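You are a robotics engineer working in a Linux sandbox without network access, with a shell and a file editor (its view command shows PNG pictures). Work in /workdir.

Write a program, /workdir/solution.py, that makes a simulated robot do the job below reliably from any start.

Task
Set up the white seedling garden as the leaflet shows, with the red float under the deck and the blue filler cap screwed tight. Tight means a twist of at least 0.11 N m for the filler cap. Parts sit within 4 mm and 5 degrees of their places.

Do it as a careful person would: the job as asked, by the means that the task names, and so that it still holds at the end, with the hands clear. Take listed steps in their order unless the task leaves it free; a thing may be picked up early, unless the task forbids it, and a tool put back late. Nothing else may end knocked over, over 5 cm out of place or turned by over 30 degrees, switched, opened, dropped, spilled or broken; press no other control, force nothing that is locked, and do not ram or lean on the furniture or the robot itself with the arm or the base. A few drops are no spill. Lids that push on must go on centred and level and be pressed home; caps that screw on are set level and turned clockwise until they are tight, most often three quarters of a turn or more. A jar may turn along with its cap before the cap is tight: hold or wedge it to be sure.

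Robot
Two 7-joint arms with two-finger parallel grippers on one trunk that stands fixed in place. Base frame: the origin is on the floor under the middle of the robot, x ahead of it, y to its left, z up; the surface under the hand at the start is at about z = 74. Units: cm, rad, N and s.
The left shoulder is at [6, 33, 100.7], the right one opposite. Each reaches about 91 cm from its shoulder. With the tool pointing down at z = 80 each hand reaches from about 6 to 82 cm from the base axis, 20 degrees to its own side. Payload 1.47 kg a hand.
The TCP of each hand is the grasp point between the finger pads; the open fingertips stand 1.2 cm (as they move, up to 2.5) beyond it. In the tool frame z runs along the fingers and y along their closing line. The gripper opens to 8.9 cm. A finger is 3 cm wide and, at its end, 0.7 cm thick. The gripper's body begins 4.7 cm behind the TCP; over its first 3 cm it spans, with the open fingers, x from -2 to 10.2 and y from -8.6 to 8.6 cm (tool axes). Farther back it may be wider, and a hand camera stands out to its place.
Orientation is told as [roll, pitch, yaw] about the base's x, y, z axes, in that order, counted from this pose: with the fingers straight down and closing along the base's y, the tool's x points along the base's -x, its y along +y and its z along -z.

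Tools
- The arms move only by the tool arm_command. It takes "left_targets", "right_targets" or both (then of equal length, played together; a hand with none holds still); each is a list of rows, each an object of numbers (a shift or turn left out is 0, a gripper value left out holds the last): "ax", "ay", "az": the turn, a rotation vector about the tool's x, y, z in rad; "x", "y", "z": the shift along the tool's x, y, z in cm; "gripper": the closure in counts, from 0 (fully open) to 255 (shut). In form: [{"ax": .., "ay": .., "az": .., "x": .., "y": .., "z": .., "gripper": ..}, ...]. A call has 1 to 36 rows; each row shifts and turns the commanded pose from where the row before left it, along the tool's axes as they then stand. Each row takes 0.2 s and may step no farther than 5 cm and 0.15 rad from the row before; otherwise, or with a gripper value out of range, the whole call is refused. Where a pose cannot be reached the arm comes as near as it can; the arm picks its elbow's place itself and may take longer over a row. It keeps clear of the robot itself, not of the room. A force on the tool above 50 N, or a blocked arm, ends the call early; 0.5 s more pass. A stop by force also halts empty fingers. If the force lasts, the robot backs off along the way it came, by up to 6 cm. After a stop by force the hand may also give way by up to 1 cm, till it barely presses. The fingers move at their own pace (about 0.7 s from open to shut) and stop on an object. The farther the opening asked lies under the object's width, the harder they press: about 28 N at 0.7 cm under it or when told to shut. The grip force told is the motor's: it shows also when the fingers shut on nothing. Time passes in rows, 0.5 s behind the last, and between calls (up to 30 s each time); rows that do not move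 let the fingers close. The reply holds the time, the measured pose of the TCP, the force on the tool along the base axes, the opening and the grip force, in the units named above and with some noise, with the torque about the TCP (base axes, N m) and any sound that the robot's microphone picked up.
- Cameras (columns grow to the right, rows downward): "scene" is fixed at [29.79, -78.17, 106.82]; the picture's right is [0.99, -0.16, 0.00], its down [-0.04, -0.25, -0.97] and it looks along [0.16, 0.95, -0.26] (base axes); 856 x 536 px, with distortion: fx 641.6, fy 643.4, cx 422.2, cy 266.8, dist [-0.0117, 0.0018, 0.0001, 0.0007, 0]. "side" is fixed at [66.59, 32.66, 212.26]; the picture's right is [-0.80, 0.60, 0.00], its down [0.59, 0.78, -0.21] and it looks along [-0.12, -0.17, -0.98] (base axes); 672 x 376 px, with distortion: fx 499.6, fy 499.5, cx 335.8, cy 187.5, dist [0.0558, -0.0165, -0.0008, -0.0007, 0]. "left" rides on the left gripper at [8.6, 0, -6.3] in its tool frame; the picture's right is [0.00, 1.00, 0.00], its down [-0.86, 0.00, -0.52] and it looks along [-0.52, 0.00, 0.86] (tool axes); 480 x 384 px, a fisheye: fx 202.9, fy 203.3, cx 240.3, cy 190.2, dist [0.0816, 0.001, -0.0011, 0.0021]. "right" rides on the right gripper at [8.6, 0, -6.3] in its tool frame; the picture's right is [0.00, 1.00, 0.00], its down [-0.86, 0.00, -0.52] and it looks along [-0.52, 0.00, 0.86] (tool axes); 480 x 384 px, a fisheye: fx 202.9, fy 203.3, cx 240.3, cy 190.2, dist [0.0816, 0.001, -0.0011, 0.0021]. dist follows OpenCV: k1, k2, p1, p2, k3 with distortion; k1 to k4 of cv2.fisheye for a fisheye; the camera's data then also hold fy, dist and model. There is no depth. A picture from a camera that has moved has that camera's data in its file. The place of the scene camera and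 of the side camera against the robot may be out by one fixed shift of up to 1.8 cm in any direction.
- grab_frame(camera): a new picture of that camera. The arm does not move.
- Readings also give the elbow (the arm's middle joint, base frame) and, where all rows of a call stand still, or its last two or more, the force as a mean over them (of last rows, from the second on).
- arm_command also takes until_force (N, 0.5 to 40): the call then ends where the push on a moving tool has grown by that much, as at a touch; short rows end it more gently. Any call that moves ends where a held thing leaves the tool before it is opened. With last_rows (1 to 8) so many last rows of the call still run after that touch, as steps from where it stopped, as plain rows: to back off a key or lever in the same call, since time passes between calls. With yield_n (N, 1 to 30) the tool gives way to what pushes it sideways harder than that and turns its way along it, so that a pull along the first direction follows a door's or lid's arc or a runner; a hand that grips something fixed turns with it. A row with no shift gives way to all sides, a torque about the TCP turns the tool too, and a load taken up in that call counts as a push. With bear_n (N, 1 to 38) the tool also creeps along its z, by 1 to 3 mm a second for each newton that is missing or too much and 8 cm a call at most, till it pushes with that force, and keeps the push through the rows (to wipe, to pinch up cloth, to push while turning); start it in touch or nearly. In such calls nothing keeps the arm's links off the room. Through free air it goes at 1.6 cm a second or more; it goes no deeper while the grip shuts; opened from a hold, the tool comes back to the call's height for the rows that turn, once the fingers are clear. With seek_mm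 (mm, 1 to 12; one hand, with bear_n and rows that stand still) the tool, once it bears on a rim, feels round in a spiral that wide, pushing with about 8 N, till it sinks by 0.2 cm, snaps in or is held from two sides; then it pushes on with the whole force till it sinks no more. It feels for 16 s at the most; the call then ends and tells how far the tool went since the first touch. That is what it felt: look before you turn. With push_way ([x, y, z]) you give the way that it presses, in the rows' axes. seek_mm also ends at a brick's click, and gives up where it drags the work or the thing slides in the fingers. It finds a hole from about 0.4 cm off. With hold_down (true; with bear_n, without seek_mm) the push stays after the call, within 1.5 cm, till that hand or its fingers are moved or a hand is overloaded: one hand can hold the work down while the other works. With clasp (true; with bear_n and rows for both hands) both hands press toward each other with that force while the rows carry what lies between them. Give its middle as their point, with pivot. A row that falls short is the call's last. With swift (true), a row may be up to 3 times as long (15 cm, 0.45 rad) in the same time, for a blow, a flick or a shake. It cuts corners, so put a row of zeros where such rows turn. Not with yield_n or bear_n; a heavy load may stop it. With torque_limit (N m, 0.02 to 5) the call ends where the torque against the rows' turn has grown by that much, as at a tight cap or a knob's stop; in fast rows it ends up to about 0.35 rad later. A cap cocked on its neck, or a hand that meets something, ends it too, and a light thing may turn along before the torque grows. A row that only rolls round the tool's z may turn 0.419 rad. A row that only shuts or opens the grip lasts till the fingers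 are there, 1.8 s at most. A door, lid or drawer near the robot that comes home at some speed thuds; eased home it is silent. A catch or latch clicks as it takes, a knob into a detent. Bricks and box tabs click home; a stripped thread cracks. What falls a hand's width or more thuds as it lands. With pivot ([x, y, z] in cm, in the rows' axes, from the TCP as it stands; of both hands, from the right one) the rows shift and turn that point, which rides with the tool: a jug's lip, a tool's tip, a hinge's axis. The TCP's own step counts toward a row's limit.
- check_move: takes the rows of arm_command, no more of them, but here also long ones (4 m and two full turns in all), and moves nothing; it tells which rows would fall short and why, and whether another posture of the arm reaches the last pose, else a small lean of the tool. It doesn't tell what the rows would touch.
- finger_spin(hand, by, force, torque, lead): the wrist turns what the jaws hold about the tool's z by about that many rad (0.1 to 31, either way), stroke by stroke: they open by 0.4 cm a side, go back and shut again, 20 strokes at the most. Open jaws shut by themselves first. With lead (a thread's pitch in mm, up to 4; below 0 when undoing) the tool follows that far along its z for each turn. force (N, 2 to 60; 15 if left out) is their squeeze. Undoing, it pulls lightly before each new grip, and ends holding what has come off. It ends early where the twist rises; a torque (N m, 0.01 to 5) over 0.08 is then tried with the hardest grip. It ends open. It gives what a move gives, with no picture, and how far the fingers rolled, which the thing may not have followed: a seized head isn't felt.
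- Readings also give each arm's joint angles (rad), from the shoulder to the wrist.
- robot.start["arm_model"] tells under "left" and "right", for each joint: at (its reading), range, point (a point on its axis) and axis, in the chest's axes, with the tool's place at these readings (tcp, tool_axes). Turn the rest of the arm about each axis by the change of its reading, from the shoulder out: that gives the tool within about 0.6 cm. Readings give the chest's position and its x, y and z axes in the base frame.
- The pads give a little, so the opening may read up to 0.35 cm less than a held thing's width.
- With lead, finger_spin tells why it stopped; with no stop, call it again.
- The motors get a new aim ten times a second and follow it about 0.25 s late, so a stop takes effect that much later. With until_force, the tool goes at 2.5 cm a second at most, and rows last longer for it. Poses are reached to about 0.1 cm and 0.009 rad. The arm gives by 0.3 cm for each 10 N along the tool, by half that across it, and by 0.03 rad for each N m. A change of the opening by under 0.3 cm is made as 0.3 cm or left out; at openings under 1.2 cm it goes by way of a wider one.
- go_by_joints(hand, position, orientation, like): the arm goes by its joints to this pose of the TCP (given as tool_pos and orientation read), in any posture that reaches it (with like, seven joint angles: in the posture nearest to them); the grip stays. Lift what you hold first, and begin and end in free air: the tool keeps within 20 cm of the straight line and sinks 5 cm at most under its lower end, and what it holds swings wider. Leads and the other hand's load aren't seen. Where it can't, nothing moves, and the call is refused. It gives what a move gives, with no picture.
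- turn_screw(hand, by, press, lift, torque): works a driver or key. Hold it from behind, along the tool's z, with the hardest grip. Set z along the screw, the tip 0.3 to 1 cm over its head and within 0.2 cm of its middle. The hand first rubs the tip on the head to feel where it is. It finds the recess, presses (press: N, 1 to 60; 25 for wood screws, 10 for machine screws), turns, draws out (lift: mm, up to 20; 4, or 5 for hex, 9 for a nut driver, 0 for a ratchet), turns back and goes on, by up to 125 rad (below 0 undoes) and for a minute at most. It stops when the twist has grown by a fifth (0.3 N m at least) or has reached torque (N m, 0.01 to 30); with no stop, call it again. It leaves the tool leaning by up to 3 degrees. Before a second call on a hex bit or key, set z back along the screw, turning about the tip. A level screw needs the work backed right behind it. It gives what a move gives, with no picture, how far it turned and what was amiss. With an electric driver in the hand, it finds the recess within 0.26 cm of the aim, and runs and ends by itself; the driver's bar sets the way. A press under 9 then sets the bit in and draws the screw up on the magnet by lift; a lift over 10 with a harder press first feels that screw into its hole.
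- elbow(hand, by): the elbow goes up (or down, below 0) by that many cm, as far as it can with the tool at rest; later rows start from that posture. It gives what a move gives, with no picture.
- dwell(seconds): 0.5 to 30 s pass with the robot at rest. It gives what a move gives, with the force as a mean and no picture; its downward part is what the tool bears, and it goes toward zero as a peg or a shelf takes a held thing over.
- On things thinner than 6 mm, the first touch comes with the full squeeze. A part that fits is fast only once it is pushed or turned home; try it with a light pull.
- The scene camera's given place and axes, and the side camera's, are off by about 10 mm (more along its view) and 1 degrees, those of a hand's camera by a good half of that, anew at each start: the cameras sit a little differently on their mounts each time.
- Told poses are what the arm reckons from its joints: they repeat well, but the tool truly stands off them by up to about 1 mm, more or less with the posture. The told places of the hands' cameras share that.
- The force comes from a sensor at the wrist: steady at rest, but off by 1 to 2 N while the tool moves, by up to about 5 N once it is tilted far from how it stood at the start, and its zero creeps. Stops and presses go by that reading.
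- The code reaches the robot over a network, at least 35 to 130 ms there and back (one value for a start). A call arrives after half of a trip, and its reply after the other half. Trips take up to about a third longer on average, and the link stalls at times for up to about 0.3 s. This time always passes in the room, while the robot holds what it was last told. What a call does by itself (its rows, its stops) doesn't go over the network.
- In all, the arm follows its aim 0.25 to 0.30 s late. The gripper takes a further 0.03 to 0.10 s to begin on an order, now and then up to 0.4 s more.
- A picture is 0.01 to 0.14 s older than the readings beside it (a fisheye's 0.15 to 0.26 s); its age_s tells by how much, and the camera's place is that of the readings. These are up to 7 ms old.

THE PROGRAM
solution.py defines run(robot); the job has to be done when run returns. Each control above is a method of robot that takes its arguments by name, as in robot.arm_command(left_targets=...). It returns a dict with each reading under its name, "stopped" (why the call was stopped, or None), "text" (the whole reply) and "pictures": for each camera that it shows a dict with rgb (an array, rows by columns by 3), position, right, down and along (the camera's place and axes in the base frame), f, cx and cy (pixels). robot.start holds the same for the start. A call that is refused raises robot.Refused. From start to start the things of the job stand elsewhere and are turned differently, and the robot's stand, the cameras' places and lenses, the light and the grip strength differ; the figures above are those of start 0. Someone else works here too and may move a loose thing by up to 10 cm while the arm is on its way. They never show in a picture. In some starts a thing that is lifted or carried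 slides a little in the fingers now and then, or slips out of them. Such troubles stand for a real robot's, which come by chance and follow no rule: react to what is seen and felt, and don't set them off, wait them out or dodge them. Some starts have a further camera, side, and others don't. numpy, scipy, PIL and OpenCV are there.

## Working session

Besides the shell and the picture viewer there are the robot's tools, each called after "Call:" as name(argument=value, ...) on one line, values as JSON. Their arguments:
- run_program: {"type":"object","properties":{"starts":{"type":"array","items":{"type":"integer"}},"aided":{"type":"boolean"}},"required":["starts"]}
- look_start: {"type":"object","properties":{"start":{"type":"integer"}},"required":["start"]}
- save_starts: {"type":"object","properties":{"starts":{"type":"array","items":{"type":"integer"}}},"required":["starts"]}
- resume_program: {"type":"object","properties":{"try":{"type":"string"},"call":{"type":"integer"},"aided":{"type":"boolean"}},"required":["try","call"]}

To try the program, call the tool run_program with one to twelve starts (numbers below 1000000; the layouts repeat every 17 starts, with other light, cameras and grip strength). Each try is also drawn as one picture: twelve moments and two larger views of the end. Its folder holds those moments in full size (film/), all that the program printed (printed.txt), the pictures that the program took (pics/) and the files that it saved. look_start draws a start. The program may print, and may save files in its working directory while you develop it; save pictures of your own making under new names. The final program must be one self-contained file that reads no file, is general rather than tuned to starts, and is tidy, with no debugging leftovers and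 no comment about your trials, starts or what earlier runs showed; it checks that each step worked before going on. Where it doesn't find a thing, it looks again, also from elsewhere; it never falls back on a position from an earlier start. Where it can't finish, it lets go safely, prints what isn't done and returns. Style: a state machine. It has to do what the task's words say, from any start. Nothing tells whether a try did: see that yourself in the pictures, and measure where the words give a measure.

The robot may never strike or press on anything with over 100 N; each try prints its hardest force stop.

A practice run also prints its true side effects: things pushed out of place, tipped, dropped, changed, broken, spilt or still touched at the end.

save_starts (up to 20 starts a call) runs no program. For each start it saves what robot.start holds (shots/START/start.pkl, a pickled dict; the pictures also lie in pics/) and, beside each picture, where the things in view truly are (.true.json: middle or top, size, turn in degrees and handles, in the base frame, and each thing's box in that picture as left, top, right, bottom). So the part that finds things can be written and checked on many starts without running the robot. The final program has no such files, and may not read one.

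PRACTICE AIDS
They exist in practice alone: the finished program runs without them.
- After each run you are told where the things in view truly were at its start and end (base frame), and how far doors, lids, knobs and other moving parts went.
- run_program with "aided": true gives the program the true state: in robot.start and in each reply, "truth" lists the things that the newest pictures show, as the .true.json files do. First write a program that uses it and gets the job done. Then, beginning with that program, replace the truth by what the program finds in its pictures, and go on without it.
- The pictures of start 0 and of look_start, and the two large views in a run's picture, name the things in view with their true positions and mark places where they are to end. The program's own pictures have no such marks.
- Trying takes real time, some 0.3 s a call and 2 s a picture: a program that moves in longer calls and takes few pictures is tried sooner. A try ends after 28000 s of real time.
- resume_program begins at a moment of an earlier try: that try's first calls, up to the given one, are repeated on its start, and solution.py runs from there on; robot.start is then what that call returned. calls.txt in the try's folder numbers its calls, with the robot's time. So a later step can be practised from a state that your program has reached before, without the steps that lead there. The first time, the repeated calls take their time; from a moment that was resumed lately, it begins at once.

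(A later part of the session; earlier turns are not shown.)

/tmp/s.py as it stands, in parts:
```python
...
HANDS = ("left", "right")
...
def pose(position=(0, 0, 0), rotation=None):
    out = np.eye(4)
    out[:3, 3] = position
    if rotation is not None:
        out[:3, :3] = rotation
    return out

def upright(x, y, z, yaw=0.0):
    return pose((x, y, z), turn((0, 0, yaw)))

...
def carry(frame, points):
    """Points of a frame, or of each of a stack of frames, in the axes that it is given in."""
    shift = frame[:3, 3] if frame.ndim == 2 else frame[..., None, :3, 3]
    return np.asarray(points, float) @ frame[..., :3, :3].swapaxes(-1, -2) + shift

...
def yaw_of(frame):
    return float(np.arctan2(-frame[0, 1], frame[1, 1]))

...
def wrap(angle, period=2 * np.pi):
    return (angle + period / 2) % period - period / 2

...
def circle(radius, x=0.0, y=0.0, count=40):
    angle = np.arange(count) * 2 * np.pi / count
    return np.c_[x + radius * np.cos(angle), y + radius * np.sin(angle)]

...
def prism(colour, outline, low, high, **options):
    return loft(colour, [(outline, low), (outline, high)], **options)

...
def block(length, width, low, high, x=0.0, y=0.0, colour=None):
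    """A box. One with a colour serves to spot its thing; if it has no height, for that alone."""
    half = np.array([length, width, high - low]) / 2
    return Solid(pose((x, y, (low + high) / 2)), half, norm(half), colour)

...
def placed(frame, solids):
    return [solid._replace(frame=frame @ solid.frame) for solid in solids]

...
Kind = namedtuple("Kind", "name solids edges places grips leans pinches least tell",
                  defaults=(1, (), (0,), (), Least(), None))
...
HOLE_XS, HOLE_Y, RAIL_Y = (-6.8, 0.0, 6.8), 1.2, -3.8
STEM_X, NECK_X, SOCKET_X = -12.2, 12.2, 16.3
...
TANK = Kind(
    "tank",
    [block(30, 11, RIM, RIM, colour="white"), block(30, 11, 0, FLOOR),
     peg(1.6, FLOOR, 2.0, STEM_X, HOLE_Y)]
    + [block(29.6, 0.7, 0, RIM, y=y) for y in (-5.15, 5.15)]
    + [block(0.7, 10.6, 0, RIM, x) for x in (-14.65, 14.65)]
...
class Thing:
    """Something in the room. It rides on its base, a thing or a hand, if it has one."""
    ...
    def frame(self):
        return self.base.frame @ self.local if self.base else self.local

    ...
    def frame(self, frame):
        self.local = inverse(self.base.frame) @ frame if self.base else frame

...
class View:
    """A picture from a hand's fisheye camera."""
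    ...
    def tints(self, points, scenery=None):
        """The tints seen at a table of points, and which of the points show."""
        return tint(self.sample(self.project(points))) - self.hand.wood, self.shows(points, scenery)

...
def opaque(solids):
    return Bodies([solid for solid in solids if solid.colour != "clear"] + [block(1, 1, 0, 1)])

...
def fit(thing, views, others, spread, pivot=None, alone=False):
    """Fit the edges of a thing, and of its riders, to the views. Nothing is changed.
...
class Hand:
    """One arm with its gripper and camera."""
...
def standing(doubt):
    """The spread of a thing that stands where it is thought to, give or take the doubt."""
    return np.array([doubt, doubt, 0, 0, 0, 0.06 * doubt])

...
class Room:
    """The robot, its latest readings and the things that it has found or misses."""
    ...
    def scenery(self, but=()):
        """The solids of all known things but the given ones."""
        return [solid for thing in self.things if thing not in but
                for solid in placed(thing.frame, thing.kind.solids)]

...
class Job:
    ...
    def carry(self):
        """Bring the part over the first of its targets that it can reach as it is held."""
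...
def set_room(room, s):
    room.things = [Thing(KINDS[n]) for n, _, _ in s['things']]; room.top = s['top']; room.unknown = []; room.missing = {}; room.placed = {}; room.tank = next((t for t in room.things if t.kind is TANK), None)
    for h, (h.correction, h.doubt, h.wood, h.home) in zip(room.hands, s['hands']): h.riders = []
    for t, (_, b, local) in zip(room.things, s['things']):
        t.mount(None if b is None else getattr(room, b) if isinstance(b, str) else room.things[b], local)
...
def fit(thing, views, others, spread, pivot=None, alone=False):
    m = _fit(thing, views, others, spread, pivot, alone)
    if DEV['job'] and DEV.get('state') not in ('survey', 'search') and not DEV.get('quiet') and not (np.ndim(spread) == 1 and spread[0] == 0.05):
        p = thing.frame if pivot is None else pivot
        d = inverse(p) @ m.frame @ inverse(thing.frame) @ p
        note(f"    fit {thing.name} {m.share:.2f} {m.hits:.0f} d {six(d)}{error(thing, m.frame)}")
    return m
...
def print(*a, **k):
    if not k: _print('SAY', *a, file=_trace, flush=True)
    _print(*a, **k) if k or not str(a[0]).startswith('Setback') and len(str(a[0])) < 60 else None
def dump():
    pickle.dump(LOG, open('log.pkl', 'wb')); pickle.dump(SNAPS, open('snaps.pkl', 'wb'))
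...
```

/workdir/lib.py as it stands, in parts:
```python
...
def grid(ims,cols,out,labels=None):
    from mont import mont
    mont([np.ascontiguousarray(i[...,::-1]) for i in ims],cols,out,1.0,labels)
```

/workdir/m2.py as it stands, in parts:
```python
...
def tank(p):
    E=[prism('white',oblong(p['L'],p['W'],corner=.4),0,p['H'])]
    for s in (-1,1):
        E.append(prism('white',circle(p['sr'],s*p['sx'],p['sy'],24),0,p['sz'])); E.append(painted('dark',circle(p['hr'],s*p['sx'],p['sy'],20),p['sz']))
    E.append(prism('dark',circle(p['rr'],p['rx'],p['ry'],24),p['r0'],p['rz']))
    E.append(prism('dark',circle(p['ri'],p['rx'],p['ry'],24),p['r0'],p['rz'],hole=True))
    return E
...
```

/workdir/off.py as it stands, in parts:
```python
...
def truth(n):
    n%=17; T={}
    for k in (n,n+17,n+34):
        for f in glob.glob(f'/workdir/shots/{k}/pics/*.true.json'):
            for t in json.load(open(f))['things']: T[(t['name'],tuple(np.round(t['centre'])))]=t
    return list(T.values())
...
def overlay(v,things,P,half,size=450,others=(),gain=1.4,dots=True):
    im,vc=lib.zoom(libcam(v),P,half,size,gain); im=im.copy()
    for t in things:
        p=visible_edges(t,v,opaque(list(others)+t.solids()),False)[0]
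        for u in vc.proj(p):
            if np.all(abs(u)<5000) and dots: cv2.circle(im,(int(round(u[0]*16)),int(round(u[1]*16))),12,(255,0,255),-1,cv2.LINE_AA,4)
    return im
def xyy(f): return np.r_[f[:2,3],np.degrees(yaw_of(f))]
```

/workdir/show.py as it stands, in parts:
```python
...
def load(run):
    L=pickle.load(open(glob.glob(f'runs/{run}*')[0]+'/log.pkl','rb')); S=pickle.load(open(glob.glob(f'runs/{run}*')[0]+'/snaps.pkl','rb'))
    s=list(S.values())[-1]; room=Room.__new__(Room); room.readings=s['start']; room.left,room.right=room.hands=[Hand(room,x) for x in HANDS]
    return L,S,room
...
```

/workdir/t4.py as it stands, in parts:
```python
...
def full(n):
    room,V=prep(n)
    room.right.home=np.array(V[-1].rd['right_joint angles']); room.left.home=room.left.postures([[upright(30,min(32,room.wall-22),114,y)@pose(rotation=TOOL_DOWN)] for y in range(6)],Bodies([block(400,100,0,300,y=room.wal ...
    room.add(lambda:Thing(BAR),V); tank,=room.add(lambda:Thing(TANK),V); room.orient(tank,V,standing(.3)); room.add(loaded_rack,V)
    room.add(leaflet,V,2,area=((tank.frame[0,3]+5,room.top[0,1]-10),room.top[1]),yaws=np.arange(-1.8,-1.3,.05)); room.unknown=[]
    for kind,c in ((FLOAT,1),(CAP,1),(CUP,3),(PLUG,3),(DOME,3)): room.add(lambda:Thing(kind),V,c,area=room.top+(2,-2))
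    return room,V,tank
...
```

```bash
cd /workdir && cat show.py && cat a11.py && cat dev/log.py && ls runs | tail -30 && ls runs | wc -l
```

```text
"""show.py RUN pic:thing[:half] ... -> v/a.png; thing index/name in the room state of the NEXT picture (after the fits)"""
from off import *
_o=open; exec(open('dev/log.py').read().split("_view_init =")[0].replace("open('trace.txt', 'w')","sys.stdout"))
def load(run):
    L=pickle.load(open(glob.glob(f'runs/{run}*')[0]+'/log.pkl','rb')); S=pickle.load(open(glob.glob(f'runs/{run}*')[0]+'/snaps.pkl','rb'))
    s=list(S.values())[-1]; room=Room.__new__(Room); room.readings=s['start']; room.left,room.right=room.hands=[Hand(room,x) for x in HANDS]
    return L,S,room
def at(L,room,i):
    side,rd,p,st=L[i]; set_room(room,st); room.readings=rd; v=View(getattr(room,side),p); v.pic=p; return v
def whole(v,room,dots=True,gain=1.3,scale=1.5):
    im=cv2.resize((255*np.clip(v.pic['rgb']*gain/255,0,1)**.8).astype(np.uint8),None,fx=scale,fy=scale,interpolation=cv2.INTER_CUBIC); B=opaque(room.scenery())
    for t in room.things if dots else []:
        if t.kind.edges:
            for u in (v.project(visible_edges(t,v,B,True)[0])+.5)*scale-.5: cv2.circle(im,(int(u[0]*16),int(u[1]*16)),10,(255,0,255),-1,cv2.LINE_AA,4)
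    return im
if __name__=='__main__':
    L,S,room=load(sys.argv[1]); ims=[]
    for a in sys.argv[2:]:
        i=int(a.strip('n')); ims.append(whole(at(L,room,i),room,'n' not in a))
    lib.grid(ims,2 if len(ims)<5 else 3,'v/a.png',sys.argv[2:])
"""crosswise share of the latest view: as it is, and with the belief shifted along the thing's length"""
from show import *
import glob,re,collections
D=collections.defaultdict(list); r=np.random.default_rng(0)
for d in sorted(sum((glob.glob(f'runs/{a}*') for a in sys.argv[1:]),[])):
    L,S,room=load(d[5:]); state=None; name=None
    for l in open(d+'/trace.txt'):
        m=re.match(r'\[\d+\] ([A-Z]+)',l)
        if m: state=m[1]
        if l.startswith('  pic'): pic=int(l.split()[1]); seen=set()
        m=re.match(r'    fit (.*?) (\d\.\d\d)',l)
        if not m or state not in('APPROACH','GRASP','AIM','CHECK') or m[1] in seen or (state in('AIM','CHECK') and m[1]!='tank'): continue
        seen.add(m[1])
        if m[1]=='tank' and r.random()<.5: continue
        v=at(L,room,pic); c=[t for t in room.things if t.name==m[1]]
        t=min(c,key=lambda t:norm(t.middle-v.hand.frame[:3,3])); f0=t.frame; out=[]
        for s in [0]+([r.choice([-1,1])*r.uniform(1.5,10)] if t.kind in(TANK,DECK,BAR) else []):
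            t.frame=f0@pose((s,0,0)); o=room.scenery(t.group()); p=upright(*t.middle,yaw_of(t.frame))
            a=fit(t,[v],o,standing(.5 if s==0 or state!='GRASP' else .1),p)
            if a.share>FOUND: t.frame=a.frame
            a=fit(t,[v],o,standing(.05),p)
            if a.count>20 and (s==0 and a.share>.2 or s and norm((t.frame-f0)[:3,3])>.5): D[m[1].split()[-1],bool(s)].append((round(a.crosswise,2),round(a.share,2),d[5:8]+'_'+d[14:17]+f':{pic}',round(s,1)))
for k,v in sorted(D.items()):
    s=np.array([x[:2] for x in v]); q=[0,2,10,50] if not k[1] else [50,90,98,100]
    print(k,len(v),'cross',np.percentile(s[:,0],q).round(2),'share',np.percentile(s[:,1],q).round(2),*[f'{x[0]}:{x[2]}:{x[3]}' for x in sorted(v,reverse=k[1])[:3]])
import pickle, os, traceback, time, io, base64, zlib
np.set_printoptions(precision=2, suppress=True, linewidth=200)
LOG, SNAPS, DEV = [], {}, {'job': None, 'stop': None}
_trace = open('trace.txt', 'w')
def note(*a): print(*a, file=_trace, flush=True)
def six(f): return np.r_[f[:3, 3], np.degrees(turn_of(f))]
KINDS = {k.name: k for k in [TANK, DECK, FLOAT, CAP, CUP, PLUG, DOME, POST, BAR, RACK, STAND, SHEET] + MARKERS}
def room_state(room):
    ix = lambda b: None if b is None else b.side if isinstance(b, Hand) else room.things.index(b) if b in room.things else None
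    return dict(things=[(t.name, ix(t.base), t.local if ix(t.base) is not None else t.frame) for t in room.things], top=room.top,
                hands=[(h.correction, h.doubt, h.wood, h.home) for h in room.hands])
def set_room(room, s):
    room.things = [Thing(KINDS[n]) for n, _, _ in s['things']]; room.top = s['top']; room.unknown = []; room.missing = {}; room.placed = {}; room.tank = next((t for t in room.things if t.kind is TANK), None)
    for h, (h.correction, h.doubt, h.wood, h.home) in zip(room.hands, s['hands']): h.riders = []
    for t, (_, b, local) in zip(room.things, s['things']):
        t.mount(None if b is None else getattr(room, b) if isinstance(b, str) else room.things[b], local)
def plain(r): return {k: v for k, v in r.items() if k not in ('pictures', 'text')}
class _P(pickle.Pickler):
    def persistent_id(s, o):
        if isinstance(o, type) and globals().get(o.__name__) is o: return 'class ' + o.__name__
        if isinstance(o, Kind): return 'kind ' + o.name
        if isinstance(o, Hand): return 'hand ' + o.side
        if isinstance(o, View): return 'none -'
def snapshot(job):
    room = job.room; f = io.BytesIO()
    _P(f).dump(({k: v for k, v in vars(job).items() if k not in ('room', 'views')}, {k: v for k, v in vars(room).items() if k not in ('robot', 'readings', 'left', 'right', 'hands')},
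                [{k: v for k, v in vars(h).items() if k not in ('room', 'arm')} for h in room.hands]))
    return dict(blob=f.getvalue(), start=DEV['start'], readings=plain(room.readings))
def restore(robot, s):
    DEV['start'] = s['start']
    room = Room.__new__(Room); room.robot, room.readings = robot, s['start']
    room.left, room.right = room.hands = [Hand(room, side) for side in HANDS]
    room.readings = {**s['readings'], 'stopped': None}
    class U(pickle.Unpickler):
        def persistent_load(s, i):
            a, b = i.split(' ', 1)
            return globals()[b] if a == 'class' else KINDS[b] if a == 'kind' else getattr(room, b) if a == 'hand' else None
    j, r, hs = U(io.BytesIO(s['blob'])).load()
    job = Job.__new__(Job); job.room, job.views = room, []; vars(job).update(j); vars(room).update(r)
    for h, d in zip(room.hands, hs): vars(h).update(d)
    if 'placed' in j: room.placed = j['placed']
    return job
class Counted:
    def __init__(s, robot): s.r, s.n, s.start, s.Refused = robot, 0, robot.start, robot.Refused
    def __getattr__(s, name):
        def f(**a):
            s.n += 1
            r = getattr(s.r, name)(**a)
            if name == 'grab_frame': DEV['truth'] = r.get('truth')
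            return r
        return f
_view_init = View.__init__
def _logged(self, hand, picture):
    _view_init(self, hand, picture)
    self.number = len(LOG)
    LOG.append((hand.side, plain(hand.room.readings), dict(picture, truth=DEV.get('truth')), room_state(hand.room)))
    note(f'  pic {self.number}')
View.__init__ = _logged
_call = Room.call
def _told(self, control, **a):
    t = self.readings['time_s']; s = _call(self, control, **a); r = self.readings
    side = a.get('hand') or ('left' if 'left_targets' in a else 'right')
    if control == 'go_by_joints':
        note(f"  go {side} {np.array(a['position'])} q {np.array(r[side+'_joint angles'])} dq {np.abs(np.array(r[side+'_joint angles'])-a['like']).max():.2f} dp {norm(np.array(r[side+'_tool_pos'])-a['position']):.2f} w {r[side+'_gripper_width']} {r['time_s']-t:.1f}s {s or ''}")
    elif control == 'dwell' and DEV.get('state') == 'tighten' and r[DEV['job'].hand.side + '_torque'][2] > 0.05:
        note('  dwell', r[DEV['job'].hand.side + '_wrist_force'], r[DEV['job'].hand.side + '_torque'])
    elif control != 'dwell':
        o = {k: v for k, v in a.items() if not k.endswith('targets') and k not in ('push_way', 'pivot')}
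        note(f"  {control[:3]} {o or ''} {r[side+'_tool_pos']} m{(getattr(self, side).frame - getattr(self, side).aim)[:3, 3]} F {r[side+'_wrist_force']} T {r[side+'_torque']} w {r[side+'_gripper_width']} g {r[side+'_grip_force']} el {np.array(r[side+'_elbow'])[1]} {r['time_s']-t:.1f}s {(s or '')[:17] + (s or '')[28:90]}".replace(', ', ','))
    extra = [(k, v) for k, v in r.items() if k not in ('pictures', 'text', 'stopped', 'time_s', 'truth') and not k.startswith(('left', 'right', 'chest', 'stopped'))]
    if extra and extra != DEV.get('extra'): note('     !', extra)
    DEV['extra'] = extra
    if any('leant' in k for k, _ in extra): _print('LEANT', extra[0][0])
    if DEV.get('text'): note(r['text'])
    return s
Room.call = _told
TRUE = {'tank': ('tank', 3.5), 'deck': ('deck', 1.1), 'float': ('float', 4.1), 'net cup': ('cup', 2.5), 'plug': ('plug', 2.6), 'dome': ('dome', 2.3), 'post': ('post', 8.5), 'marker': ('marker', 2.3)}
def error(thing, frame):
    k = TRUE.get(thing.name if 'marker' not in thing.name else 'marker'); T = DEV.get('truth')
    if not k or not T: return ''
    T = T['things'] if isinstance(T, dict) else T
    e = [carry(frame, (0, 0, k[1])) - t['centre'] for t in T if k[0] in t['name']]
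    return f' e {min(e, key=norm).round(1)}' if e and min(map(norm, e)) < 4 else ''
_fit = fit
def fit(thing, views, others, spread, pivot=None, alone=False):
    m = _fit(thing, views, others, spread, pivot, alone)
    if DEV['job'] and DEV.get('state') not in ('survey', 'search') and not DEV.get('quiet') and not (np.ndim(spread) == 1 and spread[0] == 0.05):
        p = thing.frame if pivot is None else pivot
        d = inverse(p) @ m.frame @ inverse(thing.frame) @ p
        note(f"    fit {thing.name} {m.share:.2f} {m.hits:.0f} d {six(d)}{error(thing, m.frame)}")
    return m
_fit_from = fit_from
def fit_from(frames, thing, views, others, spread, pivot=None):
    DEV['quiet'] = True; m = _fit_from(frames, thing, views, others, spread, pivot); DEV['quiet'] = False
    p = thing.frame if pivot is None else pivot
    note(f"    best {thing.name} {m.share:.2f} {m.hits:.0f} d {six(inverse(p) @ m.frame @ inverse(thing.frame) @ p)} lean {lean_of(m.frame):.2f}{error(thing, m.frame)}")
    return m
_find = Room.find
def find(self, thing, views, area, rest=STANDING, **o):
    r = _find(self, thing, views, area, rest, **o)
    if r: note(f"    find {thing.name} lean {lean_of(rest):.1f} z {rest[2, 3]:.0f}", *[f"{m.weight:.0f}{m.frame[:2, 3].round(1)}" for m in sorted(r, key=lambda m: -m.weight)[:3]])
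    return r
Room.find = find
_seated = Room.is_seated
def is_seated(self, part, views):
    r = _seated(self, part, views)
    if not r: note('    DOUBT', part.name, len(views))
    return r
Room.is_seated = is_seated
_pin = Room.pin_down
def pin_down(self, thing, views):
    r = _pin(self, thing, views); note('    PIN', thing.name, r, thing.middle, f'lean {lean_of(thing.frame):.2f}', error(thing, thing.frame)); return r
Room.pin_down = pin_down
_print = print
def print(*a, **k):
    if not k: _print('SAY', *a, file=_trace, flush=True)
    _print(*a, **k) if k or not str(a[0]).startswith('Setback') and len(str(a[0])) < 60 else None
def dump():
    pickle.dump(LOG, open('log.pkl', 'wb')); pickle.dump(SNAPS, open('snaps.pkl', 'wb'))
def traced(name):
    inner = getattr(Job, name)
    def state(job):
        n = job.room.robot.n + DEV.get('offset', 0); DEV['state'] = name
        SNAPS[n, name] = snapshot(job)
        if DEV['stop'] and DEV['stop'](job, name): return None
        o = f"[{n}] {name.upper()} t={job.room.readings['time_s']:.0f}"
        if name == 'approach': o += f" {(job.step or job.part).name} {job.part.frame[:2,3]} {job.hand.side} tilt {lean_of(job.plan.hold @ pose(rotation=TOOL_DOWN)):.2f}{'' if not job.step or job.step.base else ' ASIDE'}{'' if job.plan.slide is None else ' DRAW'}"
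        if name in ('release', 'tighten'): o += f" off {six(inverse(job.room.seat_of(job.step)) @ job.part.frame)}"
        note(o)
        return inner(job)
    state.__name__ = name
    setattr(Job, name, state)
for _n in 'survey choose approach grasp carry aim seat tighten release check search recover examine put_down draw finish'.split():
    if hasattr(Job, _n): traced(_n)
RESUME = None
def run(robot):
    robot = Counted(robot); t0 = time.process_time()
    try:
        if RESUME:
            (DEV['offset'], name), s = pickle.loads(zlib.decompress(base64.b64decode(RESUME))); job = restore(robot, s)
        else:
            DEV['start'] = plain(robot.start); job = Job(robot); name = 'survey'
        DEV['job'] = job
        job.run(getattr(job, name))
    except Exception:
        traceback.print_exc()
    note('cpu', time.process_time() - t0)
    dump()
040_start167
040_start168
041_start169
041_start170
041_start171
041_start172
041_start173
041_start174
041_start175
041_start176
042_start177
042_start178
042_start179
042_start180
042_start181
042_start182
042_start183
042_start184
043_start185
043_start186
043_start187
043_start188
043_start189
043_start190
043_start191
043_start192
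043_start193
043_start194
043_start195
043_start196
163
```

```bash
cd /workdir && ls runs/043_start193 && ls runs/*/log.pkl | wc -l && cat off.py && head -30 runs/043_start193/trace.txt && du -sh runs && df -h . | tail -1; ls shots | wc -l
```

```text
calls.txt
film
film.png
log.pkl
pics
printed.txt
snaps.pkl
solution.py
trace.txt
161
import glob,pickle,json,sys,time
for f in sorted(glob.glob('/workdir/src/*.py')): exec(compile(open(f).read(),f,'exec'))
import lib
np.set_printoptions(precision=2,suppress=True,linewidth=170)
def truth(n):
    n%=17; T={}
    for k in (n,n+17,n+34):
        for f in glob.glob(f'/workdir/shots/{k}/pics/*.true.json'):
            for t in json.load(open(f))['things']: T[(t['name'],tuple(np.round(t['centre'])))]=t
    return list(T.values())
class Stub:
    class Refused(Exception): pass
def replay(folder):
    L=pickle.load(open(folder+'/log.pkl','rb')); r=Stub(); r.start={**L[0][1],'pictures':{L[0][0]:L[0][2],L[1][0]:L[1][2]}}
    room=Room(r); V=[]
    for e in L:
        side,rd,p=e[:3]
        room.readings=rd; h=room.left if side=='left' else room.right
        v=View(h,p); v.pic=p; v.rd=rd; v.extra=e[3:] ; V.append(v)
    return room,V
def libcam(v):
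    c=v.camera; return lib.Cam({**v.pic,'position':c[:3,3],'right':c[:3,0],'down':c[:3,1],'along':c[:3,2]})
def overlay(v,things,P,half,size=450,others=(),gain=1.4,dots=True):
    im,vc=lib.zoom(libcam(v),P,half,size,gain); im=im.copy()
    for t in things:
        p=visible_edges(t,v,opaque(list(others)+t.solids()),False)[0]
        for u in vc.proj(p):
            if np.all(abs(u)<5000) and dots: cv2.circle(im,(int(round(u[0]*16)),int(round(u[1]*16))),12,(255,0,255),-1,cv2.LINE_AA,4)
    return im
def xyy(f): return np.r_[f[:2,3],np.degrees(yaw_of(f))]
  pic 0
  pic 1
[0] SURVEY t=0
  go right [ 44.33 -17.77 105.26] q [ 0.35 -0.23  0.03  2.04 -0.    1.33 -2.46] dq 0.03 dp 0.04 w 8.88 2.2s 
  pic 2
  go right [ 53.77  -8.33 105.26] q [ 0.48  0.21 -0.    1.54 -0.    1.4  -1.4 ] dq 0.01 dp 0.10 w 8.88 3.0s 
  pic 3
  go right [ 63.86 -20.19 107.83] q [ 0.27  0.2  -0.07  1.55  0.04  1.15 -0.11] dq 0.07 dp 0.04 w 8.88 2.4s 
  pic 4
  go right [ 30. -46. 114.] q [-0.47 -0.65 -0.02  2.11 -0.01  1.68 -0.35] dq 0.02 dp 0.09 w 8.88 2.0s 
  go left [ 44.33  19.77 105.26] q [ 0.35 -0.25 -0.01  2.06 -0.01  1.33 -2.5 ] dq 0.01 dp 0.09 w 8.88 1.5s 
  pic 5
  go left [ 53.77  10.33 105.26] q [ 0.38  0.17  0.08  1.59 -0.02  1.38 -1.41] dq 0.08 dp 0.03 w 8.88 2.2s 
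  pic 6
  go left [ 63.86  22.19 107.83] q [ 0.2   0.18 -0.03  1.57  0.04  1.15 -0.14] dq 0.03 dp 0.06 w 8.88 2.5s 
  pic 7
  go left [ 30.  32. 114.] q [ 0.05 -0.76 -0.01  2.17 -0.    1.72 -0.1 ] dq 0.01 dp 0.05 w 8.88 2.1s 
    best deck 0.86 311 d [ -0.36  -1.15   0.     0.     0.   179.24] lean 0.00 e [ 1.  -0.3  0. ]
    find lamp bar lean 0.0 z 74 583[61.8  8.9] 9[ 85.9 -44.2] 7[ 85.9 -50.8]
    find tank lean 0.0 z 74 561[73.3  4.8] 557[73.3  4.8]
    find rack lean 0.0 z 74 1350[ 59.2 -20.4]
    best tank 0.65 1450 d [  0.     0.     0.     0.     0.   179.99] lean 0.00 e [0.  0.1 0. ]
    find leaflet lean 0.0 z 74 145[83.9  3.7] 105[ 85.3 -49.2] 78[ 85.5 -49.5]
  go left [47.95  4.2  86.51] q [ 0.56  0.25  0.05  2.03 -0.03  0.86 -2.22] dq 0.05 dp 0.03 w 8.88 15.6s 
  pic 8
  go left [49.8   2.35 86.51] q [ 0.6   0.33  0.01  1.92 -0.01  0.9  -1.25] dq 0.02 dp 0.03 w 8.88 2.1s 
  pic 9
  go left [53.32  4.2  86.51] q [ 0.56  0.39 -0.01  1.83  0.01  0.92  0.24] dq 0.01 dp 0.07 w 8.88 2.7s 
  pic 10
  go left [51.46  7.72 86.51] q [ 0.52  0.28 -0.02  1.99  0.01  0.87  1.77] dq 0.02 dp 0.03 w 8.88 2.7s 
20G	runs
/dev/vda        252G   22G   60G  27% /
37
```

```bash
cd /workdir && cat src/g_hand.py
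```

```text
# ---------------------------------------------------------------- moving a hand

CAMERA_SPOT, CAMERA_LEAN = np.array([8.65, 0.0, -6.3]), 0.544
CAMERA_SIGHT = turn((0, -CAMERA_LEAN, 0)) @ UP
GRIP_COUNTS = ((0.0, 0.6, 1.2, 2.6, 4.68, 6.81, 8.89), (255, 240, 220, 180, 120, 60, 0))
MOST_ROWS, GIVE, LOOKING_OPENING = 36, 0.06, 8.0
SLANT_CHOICES, SLANT_COSTS = np.array([0, -0.25, 0.2, -0.5]), (0, 0.2, 0.4, 3)
JOINT_REACH = np.array([1, 1, 1, 1, 0.5, 0.5, 0.2])
# Things of no known kind stand no higher than this.
CLUTTER = TABLE + 7.2


def rows_between(start, goal, step=4.0):
    """The rows of arm_command that lead straight from one pose to another."""
    spin = turn_of(inverse(start) @ goal)
    shift = start[:3, :3].T @ (goal - start)[:3, 3]
    count = min(int(max(norm(shift) / step, norm(spin) / 0.13)) + 1, MOST_ROWS)
    values = [np.r_[turn(-spin * k / count) @ shift, spin] / count for k in range(count)]
    return [dict(zip(("x", "y", "z", "ax", "ay", "az"), row.tolist())) for row in values]


class Hand:
    """One arm with its gripper and camera."""

    def __init__(self, room, side):
        self.room, self.side, self.riders = room, side, []
        self.arm = Arm(room.readings, side)
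        self.home, self.aim, self.trail = self.joints, self.frame, [self.joints]
        self.correction, self.doubt, self.wood = np.eye(4), 0.8, np.zeros(3)

    def reading(self, name):
        return np.array(self.room.readings[f"{self.side}_{name}"], float)

    @property
    def other(self):
        return self.room.hands[self.side == "left"]

    @property
    def frame(self):
        rotation = Rotation.from_euler("xyz", self.reading("orientation")).as_matrix()
        return pose(self.reading("tool_pos"), rotation @ TOOL_DOWN)

    @property
    def joints(self):
        return self.reading("joint angles")

    @property
    def opening(self):
        return float(self.reading("gripper_width"))

    @property
    def grips(self):
        """Whether the fingers press on something."""
        return self.opening > 0.15 and self.reading("grip_force") > 5

    def beads(self, opening=None):
        return np.vstack([PALM_BEADS, finger_beads(self.opening if opening is None else opening)])

    def solids(self, joints):
        centres, radii = self.arm.spheres(joints[None], self.beads()[::2])
        return [peg(r, z - r, z + r, x, y) for (x, y, z), r in zip(centres[0], radii)]

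    # Planning

    def gaps(self, joints, obstacles, spheres):
        """How far each sphere of the arm and hand keeps from the obstacles, in each posture."""
        centres, radii = self.arm.spheres(joints, spheres)
        gaps = obstacles.distance(centres) - radii
        own = len(self.arm.bulk)
        trunk = Bodies([peg(9, 0, self.arm.shoulder[2] + 6, *self.arm.shoulder[:2])])
        gaps[:, own:] = np.minimum(gaps[:, own:], trunk.distance(centres[:, own:]) - radii[own:])
        return gaps

    def postures(self, strokes, obstacles, spheres):
        """For each stroke, a row of tool poses, the cost and first posture of its best way."""
        strokes, ways = np.asarray(strokes), len(ELBOW_OFFSETS)
        goals, offsets = np.repeat(strokes, ways, axis=0), np.tile(ELBOW_OFFSETS, len(strokes))
        near = norm(strokes[..., :3, 3] - WRIST * strokes[..., :3, 2] - self.arm.shoulder) < 72.5
        lowest = strokes[:, np.argmin(strokes[0, :, 2, 3])]
        clear = obstacles.distance(carry(lowest, spheres[:, :3])) > spheres[:, 3]
        alive = np.flatnonzero(np.repeat(near.all(axis=1) & clear.all(axis=1), ways))
        costs, first = 0.02 * np.abs(offsets), self.arm.seeds(goals[:, 0])
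        joints, own = first[alive], len(self.arm.bulk)
        for k in range(goals.shape[1]):
            if not len(alive):
                break
            joints, good = self.arm.solve(goals[alive, k], joints, None if k else offsets[alive])
            if not k:
                first[alive] = joints
                costs[alive] += 0.04 * np.abs(joints - self.joints).sum(axis=1)
            gaps = self.gaps(joints, obstacles, spheres)
            cramped = np.maximum(1 - gaps[:, :own].min(axis=1) / 4, 0) ** 2
            cramped += np.maximum(1 - gaps[:, own:].min(axis=1) / 1.0, 0) ** 2
            cramped += np.maximum(1 - self.arm.slack(joints) / 0.5, 0) ** 2
            cramped += np.maximum(1 - np.abs(joints[:, 5]) / 0.4, 0) ** 2
            costs[alive] += 3 * cramped / goals.shape[1]
            good &= gaps.min(axis=1) > 0
            alive, joints = alive[good], joints[good]
        costs[np.setdiff1d(np.arange(len(costs)), alive)] = np.inf
        best = np.argmin(costs.reshape(-1, ways), axis=1) + ways * np.arange(len(strokes))
        return costs[best], first[best]

    def swing_room(self, centre, sense, spheres, obstacles):
        """How far the tool can turn about the upright line through a point, up to half a turn."""
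        joints, about = self.joints[None], pose(centre)
        for angle in sense * np.arange(1, 22) * 0.15:
            goal = about @ upright(0, 0, 0, angle) @ inverse(about) @ self.frame
            joints, good = self.arm.solve(goal[None], joints)
            if not good[0] or self.gaps(joints, obstacles, spheres).min() < 0:
                break
        return angle - sense * 0.15

    def lifted(self, joints):
        """Postures with the tool raised, and drawn in a little where the arm is stretched."""
        tool = self.arm.tools(joints[None])[0]
        inward = (self.arm.shoulder - tool[:3, 3]) * (1, 1, 0)
        inward = unit(inward) * np.clip((norm(inward) - 55) / 40, 0, 0.4)
        found = []
        for height in (4, 8, 13, 19, 26):
            goal = pose(height * (UP + inward * (height > 4))) @ tool
            (joints,), (good,) = self.arm.solve(goal[None], joints[None])
            found += [joints] * bool(good)
        return found

    def detours(self, start, goal):
        """High postures between two others, with the elbow in all its places, and the way back."""
        middle = self.arm.tools((start + goal)[None] / 2)[0]
        points = [(*middle[:2, 3], middle[2, 3] + 8), (42, 20 * self.arm.sign, TABLE + 40)]
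        tools = np.repeat([pose(point, middle[:3, :3]) for point in points], len(ELBOW_OFFSETS), 0)
        joints, _ = self.arm.solve(tools, self.arm.seeds(tools), np.tile(ELBOW_OFFSETS, 2))
        joints[:, 6] = (start[6] + goal[6]) / 2
        return [*joints[self.arm.slack(joints) > 0.12], *self.trail[-5:-1] * (not self.riders)]

    def leg(self, start, goal):
        """Postures from one to another; with a load they keep it level and on a straight line."""
        ends = self.arm.tools(np.array([start, goal]))
        count = int(norm((ends[1] - ends[0])[:3, 3]) / 12 + np.abs(goal - start)[:6].max()) + 1
        shares = np.linspace(0, 1, 1 + (count if self.riders else 1))[:, None]
        joints = start + shares * (goal - start)
        if len(joints) > 2:
            tools, wanted = self.arm.tools(joints), ends[0] + shares[..., None] * (ends[1] - ends[0])
            for tool, between in zip(tools, wanted):
                upward = tool[:3, :3] @ unit(between[2, :3])
                tool[:] = pose(between[:3, 3], turn(np.cross(upward, UP)) @ tool[:3, :3])
            solved, good = self.arm.solve(tools[1:-1], joints[1:-1])
            joints[1:-1][good] = solved[good]
        return joints

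    def sweep(self, postures):
        """The postures that the arm passes; None if the tool would stray or sag on the way."""
        passed = []
        for start, goal in zip(postures, postures[1:]):
            shares = np.linspace(0, 1, 4 + int(np.abs(goal - start) @ JOINT_REACH / 0.04))[:, None]
            passed.append(start + shares * (goal - start))
            path = self.arm.tools(passed[-1])[:, :3, 3]
            if (norm(path - path[0] - shares * (path[-1] - path[0])).max() > 15
                    or path[:, 2].min() < min(path[0, 2], path[-1, 2]) - 3.5):
                return None
        return np.vstack(passed)

    def route(self, goal):
        """The postures to stop at on the way to a goal posture."""
        start, spheres = self.joints, self.beads()
        for load in self.riders:
            spheres = np.vstack([spheres, beads(load.solids(self.frame))])
        near, wide = self.room.obstacles(self), self.room.obstacles(self, floor=CLUTTER)
        ends = self.gaps(np.array([start, goal]), near, spheres)
        wanted = np.r_[np.zeros(len(self.arm.bulk)), np.full(len(spheres), 1.2)]
        sides = [[start] + self.lifted(start), [goal] + self.lifted(goal), self.detours(start, goal)]
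        nodes = np.vstack(sides)
        side = np.repeat([0, 1, 2], [len(postures) for postures in sides])
        spans = np.abs(nodes[:, None] - nodes) @ JOINT_REACH
        places = self.arm.tools(nodes)[:, :3, 3]
        lengths, last, legs = spans + 0.3, len(sides[0]), {}

        def passable(a, b):
            legs[a, b] = self.leg(nodes[a], nodes[b])
            joints = self.sweep(legs[a, b])
            short = norm((places[a] - places[b])[:2]) < 4 and spans[a, b] < 0.3
            local = short or side[a] == side[b] < 2
            allowed = np.min([wanted] + [ends[k] - 0.3 for k in {side[a], side[b]} - {2}
                                         if local or {a, b} & {0, last}], axis=0)
            obstacles = near if local else wide
            return joints is not None and (self.gaps(joints, obstacles, spheres) > allowed).all()

        while True:
            _, before = dijkstra(lengths, indices=last, return_predecessors=True)
            stops = [0]
            while stops[-1] not in (last, -9999):
                stops.append(before[stops[-1]])
            if stops[-1] != last:
                raise Unreachable(f"the {self.side} arm has no clear way")
            for a, b in zip(stops, stops[1:]):
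                if (a, b) not in legs and not passable(a, b):
                    lengths[a, b] = lengths[b, a] = np.inf
                    break
            else:
                return np.vstack([legs[pair][1:] for pair in zip(stops, stops[1:])])

    # Acting

    def go(self, joints):
        """Go straight to a posture; a way that the robot won't take at once is taken in halves."""
        tool = self.arm.tools(joints[None])[0]
        angles = Rotation.from_matrix(tool[:3, :3] @ TOOL_DOWN).as_euler("xyz")
        try:
            stopped = self.room.call("go_by_joints", hand=self.side, position=tool[:3, 3].tolist(),
                                     orientation=angles.tolist(), like=joints.tolist())
        except self.room.robot.Refused:
            if np.abs(joints - self.joints).max() < 0.4:
                raise
            self.go((self.joints + joints) / 2)
            return self.go(joints)
        self.aim = tool
        self.trail.append(joints)
        if stopped or self.riders and not self.grips:
            raise Setback(f"the {self.side} arm was stopped, or lost its load, on its way")

    def travel(self, goal):
        """Go to a posture through free air."""
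        for joints in self.route(goal):
            self.go(joints)

    def command(self, rows, **options):
        """Play rows; tells why they were cut short, if they were."""
        stopped = self.room.call("arm_command", **{self.side + "_targets": rows}, **options)
        if stopped or "bear_n" in options:
            self.aim = self.frame
        return stopped

    def shift(self, goal, step=4.0, **options):
        """Move the tool straight to a pose."""
        miss = inverse(self.frame) @ self.aim
        start = self.aim if norm(miss[:3, 3]) + 20 * norm(turn_of(miss)) < 0.25 else self.frame
        self.aim = goal
        return self.command(rows_between(start, goal, step), **options)

    def swing(self, centre, angle, step, **options):
        """Turn the tool about the upright line through a point."""
        count = min(int(abs(angle) / step) + 1, MOST_ROWS)
        row = dict(zip(("ax", "ay", "az"), (self.frame[2, :3] * angle / count).tolist()))
        pivot = carry(inverse(self.frame), centre).tolist()
        self.aim = upright(*centre, angle) @ pose(-centre) @ self.aim
        return self.command([row] * count, pivot=pivot, **options)

    def bearing(self, force):
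        """The options that make the tool push straight down with a force."""
        return {"bear_n": force, "push_way": (-self.frame[2, :3]).tolist()}

    def twist(self, centre):
        """The mean torque on the tool about the upright line through a point."""
        self.room.call("dwell", seconds=0.5)
        lever = (self.frame[:3, 3] - centre) / 100
        return (self.reading("torque") + np.cross(lever, self.reading("wrist_force")))[2]

    def press(self, force, **options):
        self.command([{"z": 0.0}] * 8, **self.bearing(force), **options)

    def ease(self):
        """Take the strain of a push off the arm, so that it won't sink when the fingers open."""
        self.command(rows_between(self.frame, raised(self.frame, GIVE * self.reading("wrist_force")[2])))
        self.aim = self.frame

    def set_opening(self, opening):
        self.command([{"gripper": int(round(np.interp(opening, *GRIP_COUNTS)))}])

    def picture(self):
        self.room.call("dwell", seconds=0.5)
        return View(self, self.room.robot.grab_frame(camera=self.side)["pictures"][self.side])

    def look_at(self, point, distance, bearing, slant):
        """Take a picture of a point, looking along about this bearing and this far off upright."""
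        tools = []
        for heading, lean in product(bearing + np.array([0, -0.3, 0.3]), slant + SLANT_CHOICES):
            rotation = turn(heading * UP) @ turn((0, CAMERA_LEAN - lean, 0)) @ TOOL_DOWN
            tools.append([pose(point - rotation @ (CAMERA_SPOT + distance * CAMERA_SIGHT), rotation)])
        obstacles = self.room.obstacles(self, floor=CLUTTER)
        costs, joints = self.postures(tools, obstacles, self.beads(FULL_OPENING) + (0, 0, 0, 1.5))
        scenery = opaque(self.room.scenery())
        costs += [4 * scenery.hide(carry(tool, CAMERA_SPOT), point)[0] for tool, in tools]
        costs += np.tile(SLANT_COSTS, 3)
        if np.isinf(costs.min()):
            raise Unreachable(f"the {self.side} camera can't be brought into place")
        self.travel(joints[np.argmin(costs)])
        if self.opening < LOOKING_OPENING - 0.3:
            self.set_opening(LOOKING_OPENING)
        return self.picture()

    def look_round(self, point, distance, bearings, slant=0.55):
        """Pictures of a point from each of the bearings that the hand can take."""
        views = []
        for bearing in bearings:
            with suppress(Unreachable):
                views.append(self.look_at(np.array(point), distance, bearing, slant))
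        return views

    def rest(self):
        """Go out of the other hand's way."""
        y = min(32, self.room.wall - 22) if self.side == "left" else -46
        if norm(self.frame[:3, 3] - (30, y, 114)) > 2:
            tools = [[upright(30, y, 114, yaw) @ pose(rotation=TOOL_DOWN)] for yaw in range(6)]
            costs, joints = self.postures(tools, self.room.obstacles(self), self.beads())
            self.travel(joints[np.argmin(costs)])
        self.home = self.joints
```

```bash
cd /workdir && cat > a13.py <<'EOF'
"""dataset for the tank's way round"""
from show import *
import glob
D={}
for d in sorted(glob.glob('runs/*/log.pkl')):
    d=d[:-8]
    try:
        L,S,room=load(d[5:])
    except Exception as e: print(d,e); continue
    if len(L)<17 or len(L[8])<4 or not any(n=='tank' for n,_,_ in L[8][3]['things']): continue
    if not open(d+'/trace.txt').read(200).count('SURVEY'): continue
    D[d[5:]]=([ (e[0],e[1],e[2],e[3]) for e in L[:17]], list(S.values())[-1]['start'])
print(len(D))
pickle.dump(D,open('/tmp/surveys.pkl','wb'))
EOF
time python3 a13.py; ls -la /tmp/surveys.pkl
```

```text
runs/004_start0 [Errno 2] No such file or directory: 'runs/004_start0/snaps.pkl'
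runs/005_start0 [Errno 2] No such file or directory: 'runs/005_start0/snaps.pkl'
runs/007_start51 [Errno 2] No such file or directory: 'runs/007_start51/snaps.pkl'
runs/007_start52 [Errno 2] No such file or directory: 'runs/007_start52/snaps.pkl'
runs/007_start53 [Errno 2] No such file or directory: 'runs/007_start53/snaps.pkl'
runs/007_start54 [Errno 2] No such file or directory: 'runs/007_start54/snaps.pkl'
runs/007_start55 [Errno 2] No such file or directory: 'runs/007_start55/snaps.pkl'
runs/007_start56 [Errno 2] No such file or directory: 'runs/007_start56/snaps.pkl'
runs/007_start57 [Errno 2] No such file or directory: 'runs/007_start57/snaps.pkl'
runs/007_start58 [Errno 2] No such file or directory: 'runs/007_start58/snaps.pkl'
runs/007_start59 [Errno 2] No such file or directory: 'runs/007_start59/snaps.pkl'
runs/007_start60 [Errno 2] No such file or directory: 'runs/007_start60/snaps.pkl'
runs/007_start61 [Errno 2] No such file or directory: 'runs/007_start61/snaps.pkl'
runs/007_start62 [Errno 2] No such file or directory: 'runs/007_start62/snaps.pkl'
runs/009_start60 list index out of range
runs/021_start67 list index out of range
runs/029_start87 list index out of range
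125
-rw-r--r-- 1 agent agent 1186416019 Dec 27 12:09 /tmp/surveys.pkl
real	0m19.543s
user	0m6.994s
sys	0m7.069s
```

```bash
cd /workdir && cat > sv.py <<'EOF'
from show import *
D=pickle.load(open('/tmp/surveys.pkl','rb'))
def survey(name,k=8):
    L,start=D[name]
    room=Room.__new__(Room); room.readings=start; room.left,room.right=room.hands=[Hand(room,x) for x in HANDS]
    set_room(room,L[k][3]); V=[]
    for side,rd,p,st in L:
        room.readings=rd; v=View(getattr(room,side),p); v.pic=p; V.append(v)
    return room,V
def true_yaw(name):
    n=int(name.split('start')[1]); t=[t for t in truth(n) if 'tank' in t['name']][0]; return t
EOF
cat > t10.py <<'EOF'
from sv import *
ims=[]
for name in sys.argv[1:]:
    room,V=survey(name); print(name,true_yaw(name),xyy(room.tank.frame))
    for v in V[2:8]:
        ims.append(overlay(v,[room.tank],room.tank.middle,19,400,[],1.1,False))
lib.grid(ims,3,'v/a.png')
EOF
python3 t10.py 043_start193
```

```text
043_start193 {'name': 'garden tank', 'centre': [73.2, 4.8, 77.5], 'size': [35.3, 11.0, 7.0], 'yaw': -90.0, 'tilt': 0, 'foot_top_z': [74.0, 81.0], 'box': [82, 218, 198, 269]} [73.32  4.75 89.7 ]
```

View /workdir/v/a.png

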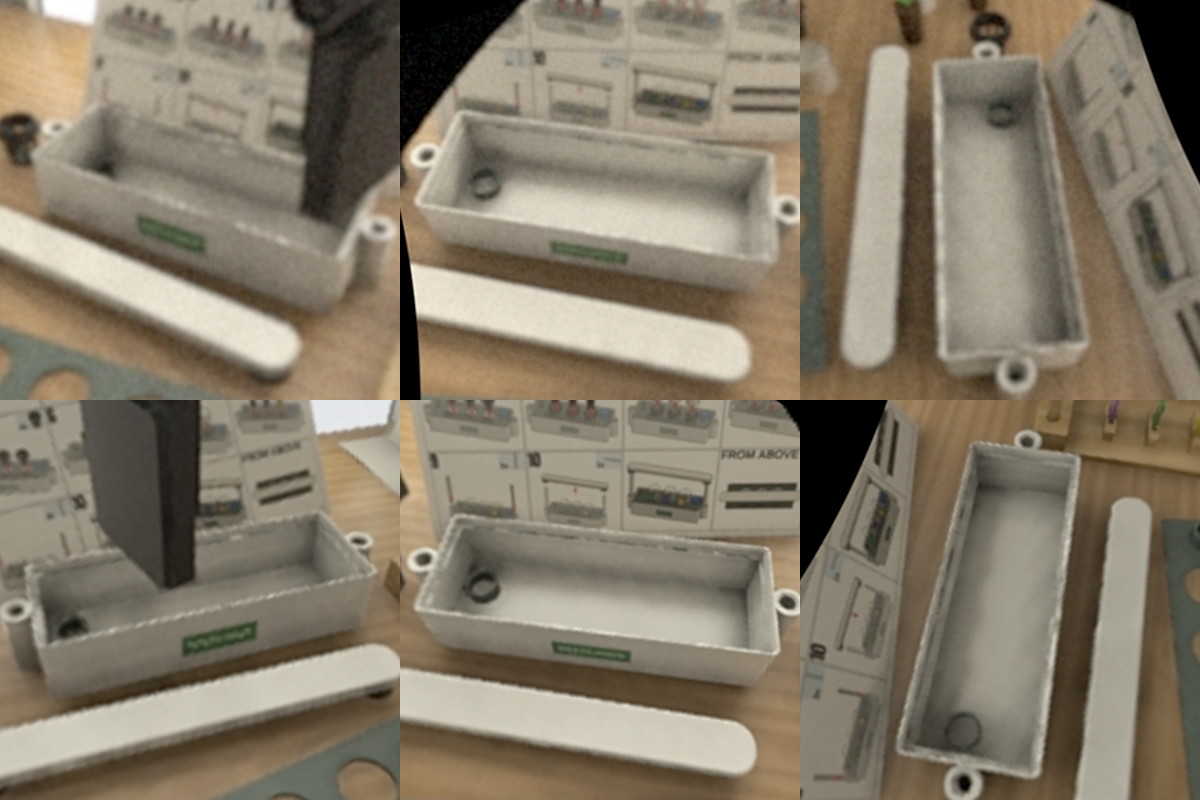

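```bash
cd /workdir && cat > a14.py <<'EOF'
from sv import *
def darkness(tank,views,sc,z=1.3):
    rings=np.array([np.c_[circle(r,STEM_X,HOLE_Y,24),np.full(24,z)] for r in (1.45,2.7)])
    tot=np.zeros(2); n=np.zeros(2)
    steps=[]
    for v in views:
        t,s=v.tints(carry(tank.frame,rings),sc)
        both=s.all(axis=0)
        steps.extend((t[1,:,2]-t[0,:,2])[both])
    return np.sum(steps)/(len(steps)+10),len(steps)
WELL=Kind('well',[block(1,1,0,0)],[prism(None,circle(1.6,STEM_X,HOLE_Y,24),0.5,2.0,spacing=0.2)])
R=[]
for name in D:
    room,V=survey(name); T=true_yaw(name); tank=room.tank
    if abs(wrap(yaw_of(tank.frame)-np.radians(T['yaw'])))>1.5: tank.frame=tank.frame@upright(0,0,0,np.pi); print('WRONG',name)
    f=tank.frame; row=[]
    for g in f,f@upright(0,0,0,np.pi):
        tank.frame=g
        sc=opaque(room.scenery([tank])+placed(g,[s for s in TANK.solids if s.half[0]!=1.6]))
        d,n=darkness(tank,V[:8],sc)
        w=Thing(WELL,g); m=fit(w,V[:8],placed(g,TANK.solids),np.array([.15,.15,0,0,0,0]))
        m2=fit(tank,V[:8],room.scenery([tank]),standing(.3),pose(tank.middle,g[:3,:3]))
        row+=[d,n,m.share,m.count,m2.weight]
    R.append(row); 
    if len(R)%8==0 or '193' in name: print(name,np.array(row))
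R=np.array(R)
for k,nm in ((0,'dark'),(2,'share'),(4,'weight')):
    print(nm,'right',np.percentile(R[:,k],[0,5,50,100]).round(3),'wrong',np.percentile(R[:,5+k],[0,50,95,100]).round(3),'margin',np.percentile(R[:,k]-R[:,5+k],[0,2,5,50]).round(3))
print(R[:,[1,6,3,8]].min(axis=0))
EOF
time python3 a14.py
```

```text
020_start69 [  0.23  92.     0.79 295.   699.72  -0.02  68.     0.08 270.   649.81]
026_start77 [  0.21 113.     0.78 397.   935.6   -0.02  98.     0.05 345.   829.25]
028_start85 [  0.25  97.     0.83 342.   929.82  -0.02 116.     0.07 400.   784.95]
030_start105 [  0.21 109.     0.81 352.   691.72  -0.01  61.     0.05 251.   653.07]
031_start111 [  0.21 121.     0.76 412.   868.03  -0.02  97.     0.06 344.   791.19]
032_start119 [  0.24  97.     0.81 332.   911.59  -0.02 123.     0.08 363.   769.74]
034_start127 [  0.22 102.     0.76 356.   790.    -0.02  66.     0.09 259.   751.37]
034_start135 [  0.23 103.     0.76 356.   841.1   -0.02  74.     0.05 275.   778.18]
035_start143 [  0.2  117.     0.72 383.   846.95  -0.01 106.     0.07 367.   749.19]
039_start151 [  0.22  99.     0.78 320.   639.23  -0.01  58.     0.05 241.   608.97]
040_start155 [  0.22 104.     0.77 334.   686.04  -0.02  52.     0.05 221.   671.54]
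040_start167 [  0.21 107.     0.76 338.   805.55  -0.02  57.     0.04 215.   804.73]
041_start175 [  0.2  103.     0.79 326.   797.81  -0.01  80.     0.06 319.   698.56]
042_start183 [  0.19 105.     0.74 344.   603.86  -0.02  54.     0.1  207.   582.44]
043_start191 [  0.21  97.     0.74 356.   702.23  -0.01 102.     0.07 356.   605.54]
WRONG 043_start193
043_start193 [  0.19 108.     0.71 343.   582.2   -0.02  54.     0.09 200.   585.99]
dark right [0.15 0.18 0.21 0.25] wrong [-0.02 -0.02 -0.01 -0.01] margin [0.17 0.19 0.19 0.22]
share right [0.61 0.68 0.76 0.83] wrong [0.03 0.07 0.1  0.13] margin [0.53 0.58 0.61 0.69]
weight right [ 416.56  565.37  740.9  1026.55] wrong [392.44 690.66 829.29 871.03] margin [-8.68 -1.59  9.87 47.28]
[ 83.  49. 258. 176.]
real	0m56.526s
user	1m30.278s
sys	0m1.378s
```

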